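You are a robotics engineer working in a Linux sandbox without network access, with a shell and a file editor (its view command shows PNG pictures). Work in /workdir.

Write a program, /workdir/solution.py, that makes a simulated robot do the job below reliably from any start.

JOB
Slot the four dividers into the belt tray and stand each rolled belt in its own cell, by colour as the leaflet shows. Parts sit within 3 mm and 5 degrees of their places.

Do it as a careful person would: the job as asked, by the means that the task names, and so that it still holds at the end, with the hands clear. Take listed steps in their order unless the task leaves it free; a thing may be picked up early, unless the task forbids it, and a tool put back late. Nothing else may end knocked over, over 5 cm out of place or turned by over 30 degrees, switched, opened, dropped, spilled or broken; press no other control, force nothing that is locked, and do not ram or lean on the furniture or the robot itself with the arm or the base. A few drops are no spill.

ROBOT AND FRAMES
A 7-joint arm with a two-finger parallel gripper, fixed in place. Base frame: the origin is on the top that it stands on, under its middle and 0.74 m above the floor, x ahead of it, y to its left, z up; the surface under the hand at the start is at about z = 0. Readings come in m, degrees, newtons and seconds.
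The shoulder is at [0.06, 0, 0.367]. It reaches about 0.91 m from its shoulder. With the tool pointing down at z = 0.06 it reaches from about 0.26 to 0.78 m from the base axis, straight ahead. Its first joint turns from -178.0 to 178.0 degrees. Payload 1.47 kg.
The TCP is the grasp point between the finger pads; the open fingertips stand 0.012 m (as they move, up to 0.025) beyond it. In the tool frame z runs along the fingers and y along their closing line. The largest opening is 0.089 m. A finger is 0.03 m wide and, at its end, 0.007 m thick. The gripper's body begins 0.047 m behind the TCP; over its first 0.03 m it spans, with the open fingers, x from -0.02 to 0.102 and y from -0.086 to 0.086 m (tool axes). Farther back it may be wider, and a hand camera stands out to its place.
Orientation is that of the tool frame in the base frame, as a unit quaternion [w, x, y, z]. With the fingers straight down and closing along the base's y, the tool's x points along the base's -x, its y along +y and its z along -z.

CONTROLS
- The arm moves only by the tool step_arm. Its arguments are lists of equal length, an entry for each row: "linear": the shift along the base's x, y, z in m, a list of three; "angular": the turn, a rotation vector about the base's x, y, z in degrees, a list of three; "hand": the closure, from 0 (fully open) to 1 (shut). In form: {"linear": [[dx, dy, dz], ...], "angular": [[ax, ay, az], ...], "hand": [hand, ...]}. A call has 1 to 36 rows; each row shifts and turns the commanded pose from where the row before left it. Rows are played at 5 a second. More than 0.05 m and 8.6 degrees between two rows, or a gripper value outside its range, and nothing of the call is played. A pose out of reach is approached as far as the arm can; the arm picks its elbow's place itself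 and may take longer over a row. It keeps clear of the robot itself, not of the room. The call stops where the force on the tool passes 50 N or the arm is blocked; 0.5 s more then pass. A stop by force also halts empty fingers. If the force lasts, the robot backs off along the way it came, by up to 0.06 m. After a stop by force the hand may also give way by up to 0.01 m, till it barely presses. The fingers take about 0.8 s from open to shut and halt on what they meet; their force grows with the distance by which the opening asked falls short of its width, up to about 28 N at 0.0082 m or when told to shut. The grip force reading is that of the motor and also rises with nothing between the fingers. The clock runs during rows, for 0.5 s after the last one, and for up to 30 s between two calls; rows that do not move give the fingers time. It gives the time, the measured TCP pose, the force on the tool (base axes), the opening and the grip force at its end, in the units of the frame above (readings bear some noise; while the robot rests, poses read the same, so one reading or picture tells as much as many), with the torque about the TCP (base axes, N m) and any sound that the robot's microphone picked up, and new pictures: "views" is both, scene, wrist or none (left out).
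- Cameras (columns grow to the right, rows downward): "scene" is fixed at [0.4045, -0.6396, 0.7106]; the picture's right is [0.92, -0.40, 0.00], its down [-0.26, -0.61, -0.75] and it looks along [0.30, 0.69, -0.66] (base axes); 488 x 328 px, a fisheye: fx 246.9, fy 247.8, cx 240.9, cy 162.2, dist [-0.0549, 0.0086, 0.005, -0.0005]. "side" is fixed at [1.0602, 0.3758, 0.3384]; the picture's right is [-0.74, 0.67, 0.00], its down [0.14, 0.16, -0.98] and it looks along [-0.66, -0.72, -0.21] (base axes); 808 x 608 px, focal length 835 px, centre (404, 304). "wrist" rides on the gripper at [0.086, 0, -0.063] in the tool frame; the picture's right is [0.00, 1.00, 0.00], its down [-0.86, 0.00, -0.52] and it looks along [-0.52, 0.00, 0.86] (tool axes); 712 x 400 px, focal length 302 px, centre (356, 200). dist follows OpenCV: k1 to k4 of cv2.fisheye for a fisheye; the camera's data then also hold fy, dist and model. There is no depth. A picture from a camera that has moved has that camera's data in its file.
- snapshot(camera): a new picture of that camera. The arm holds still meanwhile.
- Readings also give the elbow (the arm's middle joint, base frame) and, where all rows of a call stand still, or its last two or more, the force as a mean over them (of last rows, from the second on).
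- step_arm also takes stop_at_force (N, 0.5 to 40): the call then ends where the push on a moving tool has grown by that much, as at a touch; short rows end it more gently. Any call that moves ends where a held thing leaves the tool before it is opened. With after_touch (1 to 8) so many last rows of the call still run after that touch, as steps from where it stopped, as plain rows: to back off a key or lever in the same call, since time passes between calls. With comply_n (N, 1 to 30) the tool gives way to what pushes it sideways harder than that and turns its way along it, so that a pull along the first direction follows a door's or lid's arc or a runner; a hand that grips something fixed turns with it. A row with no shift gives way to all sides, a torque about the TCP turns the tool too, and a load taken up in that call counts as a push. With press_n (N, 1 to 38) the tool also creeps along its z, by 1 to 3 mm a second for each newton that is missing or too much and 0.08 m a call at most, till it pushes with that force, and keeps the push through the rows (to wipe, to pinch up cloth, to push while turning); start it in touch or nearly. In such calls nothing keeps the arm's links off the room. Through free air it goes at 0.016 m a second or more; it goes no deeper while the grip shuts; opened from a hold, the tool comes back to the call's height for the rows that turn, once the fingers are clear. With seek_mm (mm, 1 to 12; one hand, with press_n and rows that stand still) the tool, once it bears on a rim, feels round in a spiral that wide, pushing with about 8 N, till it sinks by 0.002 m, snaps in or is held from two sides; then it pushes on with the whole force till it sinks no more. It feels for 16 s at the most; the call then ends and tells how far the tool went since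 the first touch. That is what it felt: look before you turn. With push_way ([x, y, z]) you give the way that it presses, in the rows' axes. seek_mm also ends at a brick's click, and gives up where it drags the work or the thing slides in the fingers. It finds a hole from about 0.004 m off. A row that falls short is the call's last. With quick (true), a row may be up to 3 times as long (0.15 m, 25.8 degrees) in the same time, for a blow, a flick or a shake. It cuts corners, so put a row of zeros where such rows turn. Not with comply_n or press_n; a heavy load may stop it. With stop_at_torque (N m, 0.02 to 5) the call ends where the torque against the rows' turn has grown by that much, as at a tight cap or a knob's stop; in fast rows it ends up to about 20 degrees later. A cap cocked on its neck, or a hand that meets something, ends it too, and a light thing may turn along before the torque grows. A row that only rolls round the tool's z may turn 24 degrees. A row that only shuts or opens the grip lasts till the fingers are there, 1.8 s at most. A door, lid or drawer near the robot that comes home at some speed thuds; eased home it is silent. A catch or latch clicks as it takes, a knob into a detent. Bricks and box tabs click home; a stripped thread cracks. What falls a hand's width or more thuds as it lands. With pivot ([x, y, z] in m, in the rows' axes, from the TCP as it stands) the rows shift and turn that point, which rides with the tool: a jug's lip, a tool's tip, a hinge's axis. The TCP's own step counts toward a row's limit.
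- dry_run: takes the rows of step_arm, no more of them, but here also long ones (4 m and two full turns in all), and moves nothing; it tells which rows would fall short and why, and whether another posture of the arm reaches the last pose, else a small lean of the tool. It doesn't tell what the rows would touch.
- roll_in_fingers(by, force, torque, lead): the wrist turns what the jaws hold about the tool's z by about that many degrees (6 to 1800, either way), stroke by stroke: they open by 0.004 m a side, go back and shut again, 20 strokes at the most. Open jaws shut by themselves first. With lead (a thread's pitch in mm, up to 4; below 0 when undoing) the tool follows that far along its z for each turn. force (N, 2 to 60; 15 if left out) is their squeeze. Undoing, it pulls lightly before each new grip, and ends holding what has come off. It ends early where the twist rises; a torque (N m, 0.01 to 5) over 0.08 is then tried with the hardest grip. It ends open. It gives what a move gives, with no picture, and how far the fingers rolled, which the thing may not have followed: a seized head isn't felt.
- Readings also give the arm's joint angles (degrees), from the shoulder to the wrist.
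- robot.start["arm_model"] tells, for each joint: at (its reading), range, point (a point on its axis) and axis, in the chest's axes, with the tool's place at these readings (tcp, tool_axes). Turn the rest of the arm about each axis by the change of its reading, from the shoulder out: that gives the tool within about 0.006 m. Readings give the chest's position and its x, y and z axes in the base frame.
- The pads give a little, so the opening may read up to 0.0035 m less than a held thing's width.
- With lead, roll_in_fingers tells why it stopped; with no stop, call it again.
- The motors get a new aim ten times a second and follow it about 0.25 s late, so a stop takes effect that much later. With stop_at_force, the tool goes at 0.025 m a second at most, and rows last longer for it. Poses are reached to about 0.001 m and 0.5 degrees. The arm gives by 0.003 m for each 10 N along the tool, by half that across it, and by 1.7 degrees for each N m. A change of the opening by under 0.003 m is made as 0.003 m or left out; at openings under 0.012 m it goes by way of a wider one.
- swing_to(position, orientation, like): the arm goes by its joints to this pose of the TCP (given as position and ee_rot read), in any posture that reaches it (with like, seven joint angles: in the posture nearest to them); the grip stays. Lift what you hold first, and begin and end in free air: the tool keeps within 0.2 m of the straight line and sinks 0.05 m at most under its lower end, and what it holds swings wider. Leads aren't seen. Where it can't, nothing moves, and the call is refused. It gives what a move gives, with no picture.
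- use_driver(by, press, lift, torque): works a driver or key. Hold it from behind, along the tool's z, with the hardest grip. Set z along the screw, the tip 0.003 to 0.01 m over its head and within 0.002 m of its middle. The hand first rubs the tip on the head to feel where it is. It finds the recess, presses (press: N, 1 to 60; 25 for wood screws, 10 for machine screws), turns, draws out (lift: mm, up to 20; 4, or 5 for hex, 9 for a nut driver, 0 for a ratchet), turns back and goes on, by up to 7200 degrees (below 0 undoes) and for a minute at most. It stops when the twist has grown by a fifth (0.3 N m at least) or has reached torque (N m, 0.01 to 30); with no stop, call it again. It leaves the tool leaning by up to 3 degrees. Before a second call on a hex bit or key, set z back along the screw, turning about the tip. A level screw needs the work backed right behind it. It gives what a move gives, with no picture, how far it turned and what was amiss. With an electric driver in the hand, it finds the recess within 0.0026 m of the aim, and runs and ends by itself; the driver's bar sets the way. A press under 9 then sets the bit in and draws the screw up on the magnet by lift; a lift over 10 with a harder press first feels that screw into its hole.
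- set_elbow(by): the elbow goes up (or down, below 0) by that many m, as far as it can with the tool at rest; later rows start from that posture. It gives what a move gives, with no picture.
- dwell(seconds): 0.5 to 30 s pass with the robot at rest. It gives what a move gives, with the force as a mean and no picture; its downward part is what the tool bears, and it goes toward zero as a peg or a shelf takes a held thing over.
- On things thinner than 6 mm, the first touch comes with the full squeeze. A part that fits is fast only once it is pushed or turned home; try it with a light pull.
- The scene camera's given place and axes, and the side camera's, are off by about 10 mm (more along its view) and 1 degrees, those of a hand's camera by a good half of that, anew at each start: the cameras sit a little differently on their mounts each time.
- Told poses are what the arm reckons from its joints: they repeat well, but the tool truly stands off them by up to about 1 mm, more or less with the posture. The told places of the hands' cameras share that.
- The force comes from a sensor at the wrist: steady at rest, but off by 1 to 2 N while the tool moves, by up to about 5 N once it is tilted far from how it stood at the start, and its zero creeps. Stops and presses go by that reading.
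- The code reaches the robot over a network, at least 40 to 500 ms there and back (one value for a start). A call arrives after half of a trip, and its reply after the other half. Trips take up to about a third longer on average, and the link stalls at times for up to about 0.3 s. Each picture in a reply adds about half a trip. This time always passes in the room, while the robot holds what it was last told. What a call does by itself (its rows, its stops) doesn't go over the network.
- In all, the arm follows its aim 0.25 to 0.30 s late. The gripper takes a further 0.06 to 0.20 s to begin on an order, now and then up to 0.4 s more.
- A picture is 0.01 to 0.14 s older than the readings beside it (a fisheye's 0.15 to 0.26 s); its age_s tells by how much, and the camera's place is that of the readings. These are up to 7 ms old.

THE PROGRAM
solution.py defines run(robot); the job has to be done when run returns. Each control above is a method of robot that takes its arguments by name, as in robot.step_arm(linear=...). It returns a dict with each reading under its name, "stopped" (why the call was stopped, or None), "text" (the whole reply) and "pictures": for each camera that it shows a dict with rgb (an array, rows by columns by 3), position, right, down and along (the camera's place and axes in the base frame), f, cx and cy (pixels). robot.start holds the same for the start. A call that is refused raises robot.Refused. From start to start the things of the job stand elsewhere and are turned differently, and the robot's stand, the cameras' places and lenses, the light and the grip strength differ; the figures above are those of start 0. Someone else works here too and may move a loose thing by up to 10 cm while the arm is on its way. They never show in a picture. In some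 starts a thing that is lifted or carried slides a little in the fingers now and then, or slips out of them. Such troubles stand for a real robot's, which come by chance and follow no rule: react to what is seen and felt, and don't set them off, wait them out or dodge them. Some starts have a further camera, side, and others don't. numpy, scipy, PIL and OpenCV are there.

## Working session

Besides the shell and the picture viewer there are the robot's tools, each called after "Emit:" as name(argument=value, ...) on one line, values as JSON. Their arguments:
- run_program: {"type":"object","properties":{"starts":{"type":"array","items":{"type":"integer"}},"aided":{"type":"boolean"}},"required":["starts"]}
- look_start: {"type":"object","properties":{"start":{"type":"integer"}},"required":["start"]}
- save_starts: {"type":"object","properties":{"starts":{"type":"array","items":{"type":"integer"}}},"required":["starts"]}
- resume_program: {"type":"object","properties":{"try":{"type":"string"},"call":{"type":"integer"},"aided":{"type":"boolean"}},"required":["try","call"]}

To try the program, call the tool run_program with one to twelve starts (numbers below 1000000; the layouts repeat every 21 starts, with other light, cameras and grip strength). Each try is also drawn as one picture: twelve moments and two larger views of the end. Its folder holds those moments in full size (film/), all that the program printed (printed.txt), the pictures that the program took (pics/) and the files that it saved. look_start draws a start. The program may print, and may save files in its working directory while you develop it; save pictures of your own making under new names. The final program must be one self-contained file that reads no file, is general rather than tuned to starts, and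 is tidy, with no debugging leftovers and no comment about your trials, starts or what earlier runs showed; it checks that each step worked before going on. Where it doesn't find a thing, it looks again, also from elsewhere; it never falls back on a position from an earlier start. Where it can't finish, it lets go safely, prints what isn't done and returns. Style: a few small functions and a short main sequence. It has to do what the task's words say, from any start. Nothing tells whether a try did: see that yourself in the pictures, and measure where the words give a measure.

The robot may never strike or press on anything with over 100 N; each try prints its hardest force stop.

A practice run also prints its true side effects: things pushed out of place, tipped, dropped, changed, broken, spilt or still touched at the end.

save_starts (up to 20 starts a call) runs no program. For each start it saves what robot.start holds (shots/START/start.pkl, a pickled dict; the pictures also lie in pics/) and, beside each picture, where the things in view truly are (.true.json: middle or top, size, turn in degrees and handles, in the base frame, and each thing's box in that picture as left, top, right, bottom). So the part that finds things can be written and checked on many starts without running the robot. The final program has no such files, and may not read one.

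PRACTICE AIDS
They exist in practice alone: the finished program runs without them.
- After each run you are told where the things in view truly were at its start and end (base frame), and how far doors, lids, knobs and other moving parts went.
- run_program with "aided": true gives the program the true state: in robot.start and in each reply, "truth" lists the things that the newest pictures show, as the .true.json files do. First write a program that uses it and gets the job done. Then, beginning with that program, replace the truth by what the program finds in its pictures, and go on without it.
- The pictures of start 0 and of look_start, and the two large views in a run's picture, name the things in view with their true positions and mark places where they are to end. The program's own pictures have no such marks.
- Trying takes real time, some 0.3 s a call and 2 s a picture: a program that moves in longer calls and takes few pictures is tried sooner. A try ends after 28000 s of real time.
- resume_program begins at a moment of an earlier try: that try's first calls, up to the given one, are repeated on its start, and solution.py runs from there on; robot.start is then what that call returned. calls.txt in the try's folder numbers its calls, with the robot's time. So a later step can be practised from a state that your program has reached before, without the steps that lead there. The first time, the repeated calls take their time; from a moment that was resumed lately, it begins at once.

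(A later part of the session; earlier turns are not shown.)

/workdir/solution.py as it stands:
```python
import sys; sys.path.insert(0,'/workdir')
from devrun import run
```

```bash
cd /workdir && ls -la | head -100 && cat extra.txt && cat build.sh && wc -l core.py core_028.py solution.py && cp core_028.py solution.py && : > extra.txt && ls runs | tail -30
```

```text
total 4808
drwxr-xr-x  10 agent agent    4096 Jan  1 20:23 .
drwxr-xr-x  22 root  root     4096 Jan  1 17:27 ..
drwxr-xr-x   2 agent agent    4096 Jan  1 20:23 __pycache__
-rwxr-xr-x   1 agent agent     163 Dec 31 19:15 build.sh
-rw-r--r--   1 agent agent    3539 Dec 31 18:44 cal0.py
drwxr-xr-x   2 agent agent    4096 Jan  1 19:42 cases
-rw-r--r--   1 agent agent     956 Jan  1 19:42 conv18.py
-rw-r--r--   1 agent agent   78088 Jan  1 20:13 core.py
-rw-r--r--   1 agent agent   53900 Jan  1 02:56 core_012.py
-rw-r--r--   1 agent agent   55136 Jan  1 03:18 core_013.py
-rw-r--r--   1 agent agent   56595 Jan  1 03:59 core_016.py
-rw-r--r--   1 agent agent   73280 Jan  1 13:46 core_023.py
-rw-r--r--   1 agent agent   73566 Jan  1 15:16 core_026.py
-rw-r--r--   1 agent agent   73797 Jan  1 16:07 core_027.py
-rw-r--r--   1 agent agent   74444 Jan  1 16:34 core_028.py
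-rw-r--r--   1 agent agent    1584 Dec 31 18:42 dev.py
-rw-r--r--   1 agent agent      65 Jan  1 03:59 dev_solution.py
-rw-r--r--   1 agent agent    1712 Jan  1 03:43 devrun.py
-rw-r--r--   1 agent agent     280 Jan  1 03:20 ed.py
-rw-r--r--   1 agent agent    2380 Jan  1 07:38 exp_drop.py
-rw-r--r--   1 agent agent     222 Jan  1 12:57 exp_feet.py
-rw-r--r--   1 agent agent     610 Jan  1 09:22 exp_rec.py
-rw-r--r--   1 agent agent    1076 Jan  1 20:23 exp_resume.py
-rw-r--r--   1 agent agent     457 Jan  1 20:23 exp_white.py
-rw-r--r--   1 agent agent     161 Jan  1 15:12 exp_yellow.py
-rw-r--r--   1 agent agent      27 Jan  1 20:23 extra.txt
-rw-r--r--   1 agent agent    5003 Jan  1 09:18 found.pkl
-rw-r--r--   1 agent agent    1628 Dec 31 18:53 geo.py
-rw-r--r--   1 agent agent    3395 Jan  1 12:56 hooks.py
-rw-r--r--   1 agent agent    2930 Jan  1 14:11 judge.py
-rw-r--r--   1 agent agent    1907 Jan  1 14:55 judge2.py
-rw-r--r--   1 agent agent    1954 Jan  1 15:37 judge3.py
-rw-r--r--   1 agent agent    1948 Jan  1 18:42 judge4.py
-rw-r--r--   1 agent agent     759 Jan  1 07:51 mkcal.py
-rw-r--r--   1 agent agent    1098 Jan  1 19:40 mkcases.py
-rw-r--r--   1 agent agent     754 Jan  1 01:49 mkset.py
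-rw-r--r--   1 agent agent    1094 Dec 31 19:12 mounts.pkl
-rw-r--r--   1 agent agent     595 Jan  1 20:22 o0.txt
-rw-r--r--   1 agent agent     676 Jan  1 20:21 o1.txt
-rw-r--r--   1 agent agent    3240 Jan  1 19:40 off.py
drwxr-xr-x   2 agent agent    4096 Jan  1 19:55 old
-rw-r--r--   1 agent agent 3703512 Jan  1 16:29 over2.pkl
-rw-r--r--   1 agent agent    5803 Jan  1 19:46 p1_geom.py
-rw-r--r--   1 agent agent   25138 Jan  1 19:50 p2_vision.py
-rw-r--r--   1 agent agent    5833 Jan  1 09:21 p3_arm.py
-rw-r--r--   1 agent agent    5996 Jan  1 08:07 p4_old.py
-rw-r--r--   1 agent agent   10694 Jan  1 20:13 p4_parts.py
-rw-r--r--   1 agent agent   18111 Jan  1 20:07 p5_bench.py
-rw-r--r--   1 agent agent   12851 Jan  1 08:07 p5_old.py
-rw-r--r--   1 agent agent   12507 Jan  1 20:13 p6_job.py
-rw-r--r--   1 agent agent    8964 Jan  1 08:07 p6_old.py
drwxr-xr-x   2 agent agent    4096 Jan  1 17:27 pics
-rw-r--r--   1 agent agent    1603 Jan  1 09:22 rec.py
-rw-r--r--   1 agent agent    1505 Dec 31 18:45 rect0.py
-rw-r--r--   1 agent agent     799 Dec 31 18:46 rect1.py
-rw-r--r--   1 agent agent    1230 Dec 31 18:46 rect2.py
-rw-r--r--   1 agent agent    1228 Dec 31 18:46 rect3.py
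drwxr-xr-x 152 agent agent    4096 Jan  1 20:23 runs
drwxr-xr-x  42 agent agent    4096 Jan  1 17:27 shots
-rw-r--r--   1 agent agent    1679 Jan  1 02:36 slides.py
-rw-r--r--   1 agent agent      65 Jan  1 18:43 solution.py
drwxr-xr-x   3 agent agent    4096 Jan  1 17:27 start0
-rw-r--r--   1 agent agent   28596 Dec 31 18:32 summary.txt
-rw-r--r--   1 agent agent    1130 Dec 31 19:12 t1.py
-rw-r--r--   1 agent agent     504 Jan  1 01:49 t10.py
-rw-r--r--   1 agent agent    1448 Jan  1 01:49 t11.py
-rw-r--r--   1 agent agent    1480 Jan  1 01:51 t12.py
-rw-r--r--   1 agent agent     477 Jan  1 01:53 t13.py
-rw-r--r--   1 agent agent    1195 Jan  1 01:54 t14.py
-rw-r--r--   1 agent agent    1336 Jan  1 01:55 t15.py
-rw-r--r--   1 agent agent     280 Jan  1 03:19 t16.py
-rw-r--r--   1 agent agent     232 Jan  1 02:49 t17.py
-rw-r--r--   1 agent agent     499 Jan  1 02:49 t18.py
-rw-r--r--   1 agent agent     606 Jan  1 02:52 t19.py
-rw-r--r--   1 agent agent     305 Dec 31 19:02 t2.py
-rw-r--r--   1 agent agent     825 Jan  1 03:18 t20.py
-rw-r--r--   1 agent agent    1545 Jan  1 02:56 t21.py
-rw-r--r--   1 agent agent    1405 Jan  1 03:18 t22.py
-rw-r--r--   1 agent agent    1125 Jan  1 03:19 t23.py
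-rw-r--r--   1 agent agent     406 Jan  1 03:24 t24.py
-rw-r--r--   1 agent agent     570 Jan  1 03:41 t25.py
-rw-r--r--   1 agent agent     430 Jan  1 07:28 t26.py
-rw-r--r--   1 agent agent     663 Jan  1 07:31 t27.py
-rw-r--r--   1 agent agent    2248 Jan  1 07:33 t28.py
-rw-r--r--   1 agent agent     899 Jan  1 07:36 t29.py
-rw-r--r--   1 agent agent    1142 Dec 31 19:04 t3.py
-rw-r--r--   1 agent agent     605 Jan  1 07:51 t30.py
-rw-r--r--   1 agent agent     857 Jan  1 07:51 t31.py
-rw-r--r--   1 agent agent     582 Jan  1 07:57 t32.py
-rw-r--r--   1 agent agent    1632 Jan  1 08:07 t33.py
-rw-r--r--   1 agent agent     594 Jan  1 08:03 t34.py
-rw-r--r--   1 agent agent     439 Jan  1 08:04 t35.py
-rw-r--r--   1 agent agent     948 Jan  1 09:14 t36.py
-rw-r--r--   1 agent agent     729 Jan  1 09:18 t37.py
-rw-r--r--   1 agent agent     807 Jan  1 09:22 t38.py
-rw-r--r--   1 agent agent     830 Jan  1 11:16 t39.py
-rw-r--r--   1 agent agent    1236 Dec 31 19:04 t4.py
-rw-r--r--   1 agent agent     585 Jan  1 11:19 t40.py
exp_resume.py exp_white.py
#!/bin/bash
cd /workdir; cat p1_geom.py <(echo; echo) p2_vision.py p3_arm.py p4_parts.py p5_bench.py p6_job.py > core.py
python3 -c "import core" && wc -l core.py
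  1588 core.py
  1531 core_028.py
     2 solution.py
  3121 total
026_start618
026_start619
026_start620
027_start642
027_start643
027_start644
027_start645
027_start646
027_start647
027_start648
027_start649
027_start650
027_start651
027_start652
027_start653
028_start646
028_start654
028_start655
028_start656
028_start657
028_start658
028_start659
028_start660
028_start661
028_start662
028_start663
028_start664
029_start656
030_start656
031_start662
```

```bash
cd /workdir; cat judge4.py
```

```text
import io,contextlib
with contextlib.redirect_stdout(io.StringIO()): from judge import judge
D={646:"255 420 -90|255 420 -90|256 489 0|255 420 0|255 351 0|289 523 -149|289 455 -150|288 385 -150|288 316 -151|219 523 -150|219 455 -154|220 386 -151",
654:"477 117 -135|477 117 -135|527 166 135|478 117 135|429 68 -45|574 167 165|525 118 166|476 70 166|427 21 166|525 216 163|475 167 161|427 118 165",
655:"255 420 -90|255 420 -90|255 489 0|255 420 0|256 351 0|287 524 -150|288 455 -153|287 386 -154|288 317 -153|219 523 -152|220 454 -150|219 385 -150",
656:"260 426 -92|260 426 -92|262 495 -1|260 426 179|258 357 -1|296 529 -152|294 460 -152|292 391 -153|290 321 -155|227 530 -153|226 461 -152|224 393 -154",
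657:"255 370 -90|255 370 -90|255 439 0|255 371 0|255 302 0|288 473 -151|288 405 -150|288 336 -151|288 268 -151|219 474 -151|218 405 -154|218 335 -153",
658:"255 320 -90|255 320 -90|255 389 0|255 320 0|254 251 0|287 424 -151|287 354 -151|288 286 -152|287 216 -153|218 423 -151|218 355 -151|219 285 -152",
659:"255 420 -90|255 420 -90|255 490 0|255 421 0|254 351 0|288 523 -151|288 455 -151|287 386 -153|287 316 -151|219 525 -150|219 456 -151|219 386 -151",
660:"478 117 -135|478 117 -135|527 166 135|478 117 135|429 69 -45|573 167 164|525 118 164|476 69 164|429 21 166|525 216 164|475 167 164|427 118 164",
661:"255 420 -90|255 420 -90|255 490 0|255 421 0|255 352 0|288 524 -151|287 455 -151|288 385 -151|288 318 -154|219 523 -151|220 455 -150|220 386 -152",
662:"420 -256 180|420 -256 180|489 -257 90|420 -256 90|351 -256 -91|523 -289 119|454 -288 119|385 -287 119|316 -288 118|523 -219 119|455 -219 116|385 -219 116",
663:"420 -255 180|420 -256 180|489 -256 90|420 -256 -90|351 -255 -90|524 -288 120|453 -288 120|385 -289 120|316 -289 118|523 -219 120|454 -220 120|386 -220 120",
664:"255 420 -90|255 420 -90|254 489 0|254 420 0|255 352 0|288 524 -151|288 455 -151|288 386 -151|288 317 -154|218 524 -151|219 455 -153|219 386 -150"}
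judge(D)
```

```bash
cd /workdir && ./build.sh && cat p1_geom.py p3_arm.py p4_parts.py
```

```text
1588 core.py
"""Slot the dividers into the belt tray and stand the belt rolls in it as the leaflet shows.

Poses are 4x4 matrices in the base frame; lengths are in metres and angles in degrees.
The tray's and the board's frames lie on the table, x along them and y toward the leaflet.
A divider's or roll's frame lies in the middle of its top face.
"""
from collections import namedtuple
from contextlib import suppress
from copy import copy
from functools import cache
from itertools import chain, islice, product

import cv2
import numpy as np
from scipy.optimize import least_squares, linear_sum_assignment, minimize
from scipy.spatial.transform import Rotation

MM = 0.001
X, Y, Z = np.eye(3)

# The kit.
BOARD_HALF, BOARD_TRIM, BOARD_TOP = np.array([0.340, 0.145]), 0.006, 0.011
TRAY_HALF, TRAY_WALL, TRAY_FLOOR, TRAY_TOP = np.array([0.144, 0.075]), 0.009, 0.017, 0.045
PITCH, GROOVE, NOTCH_MOUTH = 0.069, 0.0068, 0.0046
LONG, SHORT, THICK, TALL, FOOT_TOP = 0.277, 0.139, 0.006, 0.028, 0.020
ROLL_WIDE, ROLL_TALL, HOLE_AT = 0.047, 0.035, np.array([-0.0006, 0.0009, 0])
BUCKLE_RADIUS, BUCKLE_AT = 0.0277, -26
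CELLS = PITCH * np.array([(x, 0.5) for x in (-1.5, -0.5, 0.5, 1.5)] + [(x, -0.5) for x in (1.5, 0.5, -0.5, -1.5)])
LEAFLET_LEAN, LEAFLET_TOP, PRINT_SCALE = 30, 0.265, 0.479
HUES = {"purple": (0.26, -0.53), "brown": (0.34, 0.14), "red": (0.65, 0.0), "yellow": (0.19, 0.51),
        "white": (-0.01, 0.0), "green": (-0.41, 0.27), "blue": (-0.17, -0.44), "buff": (0.06, 0.15)}

# The robot.
SHOULDER = np.array([0.06, 0.0, 0.367])
UPPER_ARM, FOREARM, FOREARM_CRANK = 0.2977, 0.3513, 12.75
WRIST_BEHIND, WRIST_ASIDE, WIDEST = 0.247, 0.076, 0.0888


# ---------------------------------------------------------------- geometry

def frame(shift=(0, 0, 0), turn=(0, 0, 0)):
    pose = np.eye(4)
    pose[:3, :3] = Rotation.from_rotvec(turn, degrees=True).as_matrix()
    pose[:3, 3] = shift
    return pose


def flat(x=0, y=0, z=0, yaw=0):
    return frame((x, y, z), (0, 0, yaw))


def inv(pose):
    return np.linalg.inv(pose)


def apply(pose, points):
    return np.asarray(points) @ pose[:3, :3].T + pose[:3, 3]


def turn_of(pose):
    return Rotation.from_matrix(pose[:3, :3]).as_rotvec(degrees=True)


def yaw_of(pose):
    return np.degrees(np.arctan2(pose[1, 0] - pose[0, 1], pose[0, 0] + pose[1, 1]))


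def yaw_along(pose):
    """Where the pose's x axis points, seen from above."""
    return np.degrees(np.arctan2(pose[1, 0], pose[0, 0]))


def tilt_of(pose):
    return np.degrees(np.arccos(np.clip(pose[2, 2], -1, 1)))


def heading(yaw):
    return np.array([np.cos(np.radians(yaw)), np.sin(np.radians(yaw)), 0])


def unit(vector):
    return vector / np.linalg.norm(vector)


def wrap(angle):
    return (angle + 180) % 360 - 180


def gap(a, b):
    """Distance and angle between two poses."""
    return np.linalg.norm(a[:3, 3] - b[:3, 3]), np.linalg.norm(turn_of(inv(a) @ b))


def close(a, b, within):
    return np.less(gap(a, b), within).all()


def is_over(pose, rectangle, half):
    return (abs(apply(inv(rectangle), pose[:3, 3])[:2]) < half).all()


def raised(pose, by):
    return flat(z=by) @ pose


def on_table(pose):
    return flat(*pose[:2, 3], 0, yaw_of(pose))


def facing_like(pose, yaw):
    """The pose, or the pose turned by half a turn, whichever is nearer to that yaw."""
    return pose @ flat(yaw=180 * (abs(wrap(yaw_of(pose) - yaw)) > 90))


def filled(low, high, step=np.inf):
    """A grid of points through the box with these corners; without a step, its eight corners."""
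    return np.array(list(product(*(np.linspace(a, b, 2 + int(abs(b - a) / step)) for a, b in zip(low, high)))))


# A top face, a rectangle grown by a radius, with all that lies under it.
Block = namedtuple("Block", "pose half radius")
FLIP = frame(turn=(180, 0, 0))
CAMERA = frame((0.086, 0, -0.064), (0, -31.1, 0)) @ flat(yaw=90)
ROBOT_STAND = [Block(flat(0, 0.038, 0.10), (0.135, 0.173), 0.003), Block(flat(z=0.35), (0.06, 0), 0.088)]


def hand_pose(point, yaw, tilt=0):
    """Fingers down with the camera's side toward yaw; tilt raises the camera's side."""
    return flat(*point, yaw) @ frame(turn=(0, -tilt, 0)) @ FLIP


def camera_on(point, yaw, distance, tilt=0):
    """The hand pose that has the point in the middle of the wrist picture."""
    return hand_pose(point, yaw, tilt) @ frame(-apply(CAMERA, distance * Z))


def fingertip(width):
    """How far the fingertips stand beyond the TCP at this opening."""
    return np.interp(width, (0.018, 0.035, 0.047, 0.058, 0.071, WIDEST),
                     (0.025, 0.0244, 0.0231, 0.0213, 0.0183, 0.012))


def finger_boxes(width):
    """The pads, the fingers behind them and their knuckles, as pairs of corners in the tool frame."""
    tip, inner = fingertip(width), width / 2
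    return [((-half, side * inner, tip - back), (half, side * (inner + thick), tip - front))
            for side in (-1, 1)
            for half, thick, front, back in ((0.015, 0.007, 0, 0.018), (0.015, 0.013, 0.018, 0.036),
                                             (0.017, 0.027, 0.036, 0.060))]


@cache
def hand_points(width):
    """Points all through the fingers and the gripper's body, in the tool frame."""
    span = max(0.058, width / 2 + 0.044)
    body = [((-0.03, -span, -0.08), (0.11, span, -0.042)), ((-0.05, -0.06, -0.25), (0.11, 0.06, -0.08))]
    return np.vstack([filled(*box, 0.0075) for box in finger_boxes(width)] + [filled(*box, 0.025) for box in body])


def distances(blocks, points):
    """The room between each point and the nearest block."""
    def to(block):
        local = apply(inv(block.pose), points)
        beside = np.linalg.norm(np.maximum(abs(local[:, :2]) - block.half, 0), axis=1) - block.radius
        return np.maximum(beside, local[:, 2])
    return np.min([to(block) for block in blocks], 0)


# ---------------------------------------------------------------- the arm

class Trouble(Exception):
    """A step didn't work out."""


def bearing(pose):
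    return np.degrees(np.arctan2(pose[1, 3] - SHOULDER[1], pose[0, 3] - SHOULDER[0]))


def twist(hand):
    """How far the camera's side is turned from pointing away from the shoulder."""
    return wrap(yaw_of(hand @ FLIP) - bearing(hand))


def posture(hand):
    """About how far the arm stretches for this pose with its elbow up, how its wrist bends, and its last joint."""
    axis = hand[:3, 2]
    line_of_tool = hand[:3, 3] - WRIST_BEHIND * axis - SHOULDER
    outward = forearm = unit(line_of_tool * (1, 1, 0))
    for _ in range(4):
        aside = unit(np.cross(np.cross(axis, forearm + 0.3 * outward), axis))
        wrist = line_of_tool - WRIST_ASIDE * aside
        stretch, outward = np.linalg.norm(wrist), unit(wrist * (1, 1, 0))
        at_wrist = np.arccos(np.clip((FOREARM ** 2 + stretch ** 2 - UPPER_ARM ** 2) / (2 * FOREARM * stretch), -1, 1))
        dip = at_wrist + np.radians(FOREARM_CRANK) - np.arcsin(wrist[2] / stretch)
        forearm = np.cos(dip) * outward - np.sin(dip) * Z
    return stretch, *np.degrees([np.arctan2(forearm @ aside, forearm @ axis),
                                 np.arctan2(-aside @ hand[:3, 1], aside @ hand[:3, 0])])


def in_reach(hand, least_bend=-10):
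    """A wrist that is nearly straight may flip over while the hand turns."""
    stretch, bend, last_joint = posture(hand)
    return 0.15 < stretch < 0.643 and bend > least_bend and max(abs(last_joint), abs(twist(hand))) < 160


def route(start, end, step=0.04):
    """Hand poses along a straight line, turning the way that keeps the last joint in its range."""
    yaw = yaw_of(start @ FLIP)
    turn = twist(end) - twist(start) + wrap(bearing(end) - bearing(start))
    lean, end_lean = turn_of(start @ FLIP @ flat(yaw=-yaw)), turn_of(end @ FLIP @ flat(yaw=-yaw - turn))
    shift = end[:3, 3] - start[:3, 3]
    count = int(max(np.linalg.norm(shift) / step, (abs(turn) + np.linalg.norm(end_lean - lean)) / 8)) + 1
    return [frame(start[:3, 3] + t * shift, lean + t * (end_lean - lean)) @ flat(yaw=yaw + t * turn) @ FLIP
            for t in np.arange(1, count + 1) / count]


class Arm:
    """The robot with its commanded pose (aim), its measured pose (tool) and its latest reply."""

    def __init__(self, robot):
        self.robot, self.closure, self.mount = robot, 0.0, frame()
        self.note(robot.start)

    def note(self, reply, aim=None):
        self.reply, self.tool, self.width = reply, told_pose(reply), reply["gripper_width"]
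        self.aim = self.tool if aim is None else aim

    def rows(self, poses):
        """The rows that lead through the poses, and where they end."""
        aim, linear, angular = self.aim, [], []
        for pose in poses:
            linear.append((pose[:3, 3] - aim[:3, 3]).round(4).tolist())
            angular.append(turn_of(pose @ inv(aim)).round(2).tolist())
            aim = frame(aim[:3, 3] + linear[-1], angular[-1]) @ frame(turn=turn_of(aim))
        return dict(linear=linear, angular=angular, hand=[self.closure] * len(poses)), aim

    def can_follow(self, poses):
        rows, _ = self.rows(poses[::-(len(poses) // 36 + 1)][::-1])
        return "fall short" not in self.robot.dry_run(**rows)["text"]

    def play(self, poses, **options):
        """Go through the poses; False if the arm stopped on the way."""
        for first in range(0, len(poses), 36):
            rows, aim = self.rows(poses[first:first + 36])
            reply = self.robot.step_arm(**rows, views="none", **options)
            if reply["stopped"] or "out of reach" in reply["text"]:
                self.note(reply)
                return False
            self.note(reply, aim)
        return True

    def move(self, goal, step=0.04, **options):
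        return self.play(route(self.aim, goal, step), **options)

    def swing(self, goal):
        """Go high over the table to the goal, with the elbow up."""
        *vector, w = Rotation.from_matrix(goal[:3, :3]).as_quat()
        try:
            self.note(self.robot.swing_to(position=goal[:3, 3].tolist(), orientation=[w, *vector],
                                          like=[bearing(goal), -10, 0, 125, 0, 40, -twist(goal)]))
        except self.robot.Refused:
            self.move(goal)

    def rise_to(self, height, step=0.04):
        if self.aim[2, 3] < height - 0.005:
            self.move(raised(self.aim, height - self.aim[2, 3]), step)

    def unwind(self, way):
        """Take up a fresh posture, high over the table and looking that way."""
        self.rise_to(0.3)
        self.swing(hand_pose(apply(flat(*SHOULDER[:2], 0.40, way), 0.45 * X), way, 25))

    def grip(self, width):
        last, self.closure = self.closure, round(max(0.0, 1 - width / WIDEST), 4)
        if self.closure != last:
            self.play([self.aim])

    def look(self):
        rows, aim = self.rows([self.aim])
        self.note(self.robot.step_arm(**rows, views="wrist"), aim)
        return View(self.reply, self.mount)

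    def raise_elbow(self):
        """Bring the elbow back over the line from the shoulder to the hand."""
        for _ in range(3):
            if abs(flat(yaw=bearing(self.tool))[:3, 1] @ (self.reply["elbow"] - SHOULDER)) > 0.06:
                self.note(self.robot.set_elbow(by=0.3), self.aim)

    def settle(self, goal):
        """Come down onto the goal, again if need be, until the measured pose is exact sideways."""
        aim = goal
        for _ in range(4):
            self.play(route(self.aim, raised(aim, 0.003), 0.02) + [raised(aim, 0.0015), aim])
            miss = (goal - self.tool)[:2, 3]
            if np.linalg.norm(miss) < 0.25 * MM:
                return
            aim = flat(*0.6 * miss) @ aim


# ---------------------------------------------------------------- the parts

# The hand's pose in the part's frame, a lean of the whole hand that lasts only until the part is lifted,
# the part's width between the pads, and the opening with which the hand comes and goes.
Grip = namedtuple("Grip", "cost hand lean width opening")
STANDING, LEANING = (2, 2, 0, 0, 0, 8), (3, 3, 4, 6, 6, 8)


def pinch(offset, depth, yaw, tilt, width):
    """The hand with its fingertips so far along a top face, reaching down to that depth."""
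    middle = (offset, 0, 0.015 * abs(np.sin(np.radians(tilt))) - depth)
    return flat(yaw=yaw) @ hand_pose(middle, 0, tilt) @ frame(-Z * fingertip(width))


def leaning(angle, depth):
    return frame(-depth * Z, angle * X) @ frame(depth * Z)


class Part:
    """A loose part: seats are its right poses in the tray's frame, and pose is where it was last seen.

    It is astray while it isn't known to stand upright on the mat, the table or the tray's floor.
    """
    pose, astray, tried, doubt, release_turn = None, False, (), 0.06, 0

    def body(self):
        """Points all over the part."""
        rim = [self.radius * heading(angle) for angle in range(0, 360, 30 if self.radius else 360)]
        return np.unique(np.vstack([filled((*-np.array(self.half), -self.tall), (*self.half, 0), 0.02) + way
                                    for way in rim]), axis=0)

    def blocks(self):
        if self.astray:
            return [Block(frame(point), (0, 0), 0.008) for point in apply(self.pose, self.body())]
        return [Block(self.pose, self.half, self.radius)]

    def middle(self, pose):
        return pose @ flat(z=-self.tall / 2)

    def misses(self):
        """How often the hand has come for it before where it is now."""
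        return sum(astray == self.astray and gap(self.middle(pose), self.middle(self.pose))[0] < 0.025
                   for pose, astray in self.tried)

    def seat_like(self, pose, tray):
        """The seat that is turned most like that pose."""
        return min((tray @ seat for seat in self.seats), key=lambda seat: gap(pose, seat)[1])

    def near(self, view, guess):
        """Its pose if it stands within some millimetres of the guess."""
        return fit([view], self.edges, guess, self.shift, (8, 5, 3, 2, 2))

    def anyhow(self, views, middles, blocks, white):
        """Its pose outside the blocks, whichever way it stands or lies, with its middle near one of these frames."""
        top = flat(z=self.tall / 2)
        core = apply(inv(top), 0.6 * apply(top, self.body()))

        def plausible(found):
            points = apply(found.pose, core)
            rgb = np.vstack([rgb[shown] for rgb, shown in (view.colours(view.pixels(points[None])) for view in views)])
            return (np.mean(distances(blocks, points + 0.001 * Z) <= 0) < 0.15
                    and coloured(rgb, self.colour, white).sum() > 0.55 * len(rgb))

        def ranked(starts, spread, reaches):
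            fits = (fit(views, self.outline, start @ top, spread, reaches) for start in starts)
            return sorted(filter(plausible, fits), key=lambda found: -found.quality)

        guesses = self.by_colour(views, middles, white)
        middles = middles + [flat(*guess[:3, 3]) for guess in guesses[:1]]
        rough = ranked((middle @ stance for middle, stance in product(middles, self.stances)), self.sway, (12, 8, 5, 3))
        guesses += [self.middle(found.pose) for found in rough[:3]]
        twins = (guess @ twin for guess, twin in product(guesses, self.twins))
        return best_of(ranked(twins, self.twin_sway, (5, 3, 2, 2)))

    def by_colour(self, views, middles, white):
        """Guesses at its middle's pose, if its colour sets it off from all else."""
        return []

    def in_hand(self, views, grasp):
        """Its pose in the tool's frame: about as it was, unless it has clearly sagged or swung between the pads."""
        views, pads = [view.from_hand() for view in views], frame(apply(grasp, 0.015 * Z))
        edges = self.edges(apply(grasp, views[0].pose[:3, 3]))
        steady = fit(views, lambda eye: edges, inv(grasp), self.give, (6, 4, 3, 3))
        starts = [inv(grasp) @ pads @ frame(-sag * Z, swing * grasp[:3, 1]) @ inv(pads)
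                  for sag, swing in product((0, 0.004, 0.008), range(-8, 9, 4))]
        fits = [fit(views, lambda eye: edges, start, self.slide, (8, 5, 3, 3)) for start in starts]
        slid = best_of(found for found in fits if close(found.pose, inv(grasp), (0.02, 11)))
        return slid if slid.quality > steady.quality + self.doubt else steady


class Divider(Part):
    colour, tall, radius, opening, drop, backs = "buff", TALL, 0, 0.022, 0, (0.045, 0.02)
    shift, give, slide = (4, 3, 0, 0, 0, 2), (1, 0.5, 0.3, 0.1, 0.2, 0.3), (0.7, 0.5, 3, 0.3, 3, 0.3)
    in_cell, tolerance = (0.5, 0.5, 2, 0.2, 1, 0.3), (0.003, 2)
    sway = twin_sway = (6, 6, 6, 15, 5, 5)
    stances = [frame(aside * Y, pitch * Y) @ frame(turn=roll * X)
               for aside, pitch, roll in product((0, -0.007, 0.007), (0, -14, 14), range(0, 180, 45))]
    twins = [frame(along * X, (roll + turn) * X) for turn in (0, 180)
             for along, roll in ((0, 0), (0, -13), (0, 13), (-0.005, 0), (0.005, 0), (-0.01, 0), (0.01, 0))]
    half_turns = [frame(turn=145 * X)]

    def __init__(self, name, length, x, yaw):
        self.name, self.length, self.half = name, length, (length / 2, THICK / 2)
        self.edges, self.outline = divider_edges(length), divider_outline(length)
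        self.doubt = 0.06 if length == LONG else 0.16
        self.seats = [flat(x, 0, TRAY_TOP, yaw + turn) for turn in (0, 180)]
        self.seated_edges = [line(*apply(seat, [(end, THICK / 2, 0) for end in (-length / 2, length / 2)]),
                                  seat[:3, 1], WOOD, 0.004) for seat in self.seats]
        # Flat on the tray's front wall with the top edge standing out, where a finger gets under it.
        self.ledges = [frame((share * (LONG - length), -TRAY_HALF[1] - 0.011, TRAY_TOP + THICK / 2), 90 * X)
                       @ flat(yaw=turn) for share in (0, -0.25, 0.25) for turn in (0, 180)]

    def sightings(self, view, white):
        return [found for width in (0.008, 0.022) for found in search_dividers(view, self.length, width, 3)]

    def grips(self):
        """A short divider is held off its middle, where the long one crosses it."""
        offsets = {0.0: 0, 0.035: 1, -0.035: 1} if self.length == LONG else {0.024: 0, -0.024: 1, -0.034: 2}
        return [Grip(offsets[offset] + abs(tilt - 15) / 10 + abs(lean), pinch(offset, 0.017, yaw, tilt, THICK),
                     leaning(lean, 0.008), THICK, self.opening)
                for offset, yaw, tilt, lean in product(offsets, (0, 180), (0, 15, 25, 35), range(-12, 13, 2))]

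    def rescue_grips(self):
        """By the very rim of the faces, at the top or the bottom, or across the edges."""
        def grip(cost, side, offset, yaw, depth, tilt, lean, pivot, width, opening):
            return Grip(cost + abs(offset) / 0.02, side @ pinch(offset, depth, yaw, tilt, width),
                        side @ leaning(lean, pivot) @ inv(side), width, opening)

        shares = np.array([0, 0.17, 0.33, 0.42, 0.485])
        ways = list(product(self.length * np.r_[shares, -shares[1:]], (0, 180)))
        rims, faces = (frame(), frame(-TALL * Z) @ FLIP), [leaning(side, TALL / 2) for side in (-90, 90)]
        pinches = [(0.0035, 0, 0), (0.0047, 0, 0), (0.012, 20, 0), *product((0.006, 0.009), (0,), (0, 12, -12)),
                   *product((0.009,), (0,), (24, -24))]
        return ([grip(13 + abs(abs(lean) - 18) / 10, rim, *way, 0.009, 0, lean, 0.02, THICK, self.opening)
                 for rim, way, lean in product(rims, ways, (0, 18, -18, 24, -24))]
                + [grip(15 - depth / 0.002 + tilt / 10 + abs(lean) / 4, face @ flat(z=(THICK - TALL) / 2), *way,
                        depth, tilt, lean, THICK / 2, TALL, TALL + 0.008)
                   for face, way, (depth, tilt, lean) in product(faces, ways, pinches)])


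class Roll(Part):
    tall, half, radius, opening, drop, backs = ROLL_TALL, (0, 0), 0.027, 0.061, 0.009, (0,)
    shift, give, slide = (2, 2, 0.5, 0.5, 0.5, 0.3), (1.5, 1.5, 0.5, 0.5, 0.5, 1), (3, 3, 3, 4, 4, 3)
    in_cell, tolerance, release_turn = (2, 2, 2, 1, 1, 3), (0.002, 3.3), 2
    sway, twin_sway = (6, 6, 6, 12, 12, 6), (2, 2, 2, 6, 6, 6)
    edges, outline, ledges = staticmethod(roll_edges), staticmethod(roll_outline), []
    stances = [frame(turn=lean * heading(yaw))
               for lean, yaws in ((0, [0]), (45, range(0, 360, 60)), (90, range(0, 180, 30))) for yaw in yaws]
    twins = [flat(yaw=yaw) @ end for yaw in range(0, 360, 15) for end in (frame(), FLIP)]
    half_turns = [frame(turn=90 * X) @ flat(yaw=spin) for spin in range(0, 360, 45)]

    def __init__(self, colour, cell):
        self.name, self.colour = f"{colour} belt", colour
        self.seats = [flat(*cell, TRAY_FLOOR + ROLL_TALL, -87 - BUCKLE_AT)]

    def sightings(self, view, white):
        return search_colour(view, self.colour, white)

    def by_colour(self, views, middles, white):
        return fit_patches(views, self.colour, white, middles, self.stances)[:2]

    def grips(self):
        """Best is a level grip beside the buckle, not too deep: the fingers can't open inside a cell."""
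        pinches = [*product((0.014,), range(-20, 30, 10)), (0.0052, 0), *product((0.024,), range(-20, 50, 10))]
        return [Grip(abs(np.sin(np.radians(yaw))) + abs(wrap(yaw)) / 600 + abs(tilt) / 20 + (tilt < 0) / 10
                     + 100 * abs(depth - 0.014) + 2 * (depth < 0.006),
                     pinch(0, depth, BUCKLE_AT + yaw, tilt, ROLL_WIDE), frame(), ROLL_WIDE, self.opening)
                for yaw, (depth, tilt) in product(range(0, 360, 15), pinches)]

    def rescue_grips(self):
        """Round the roll's middle, from its side or from below, or by its two ends."""
        middle, tilts, yaws = -ROLL_TALL / 2 * Z, (50, 60, 68, 90, -90, -160, 160, 140), range(0, 360, 15)
        return ([Grip(8 - past / 0.003 + abs(np.sin(np.radians(yaw))) + abs(abs(tilt) - 65) / 60,
                      hand_pose(middle, BUCKLE_AT + yaw, tilt) @ frame((past - fingertip(ROLL_WIDE)) * Z),
                      frame(), ROLL_WIDE, self.opening)
                 for yaw, tilt, past in product(yaws, tilts, (0.007, 0.001, -0.006))]
                + [Grip(7 - past / 0.006, flat(*middle, yaw) @ frame(turn=90 * X) @ pinch(0, past, turn, 0, ROLL_TALL),
                        frame(), ROLL_TALL, ROLL_TALL + 0.014)
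                   for yaw, turn, past in product(yaws, (0, 180), (0.004, -0.007, -0.013))])
```

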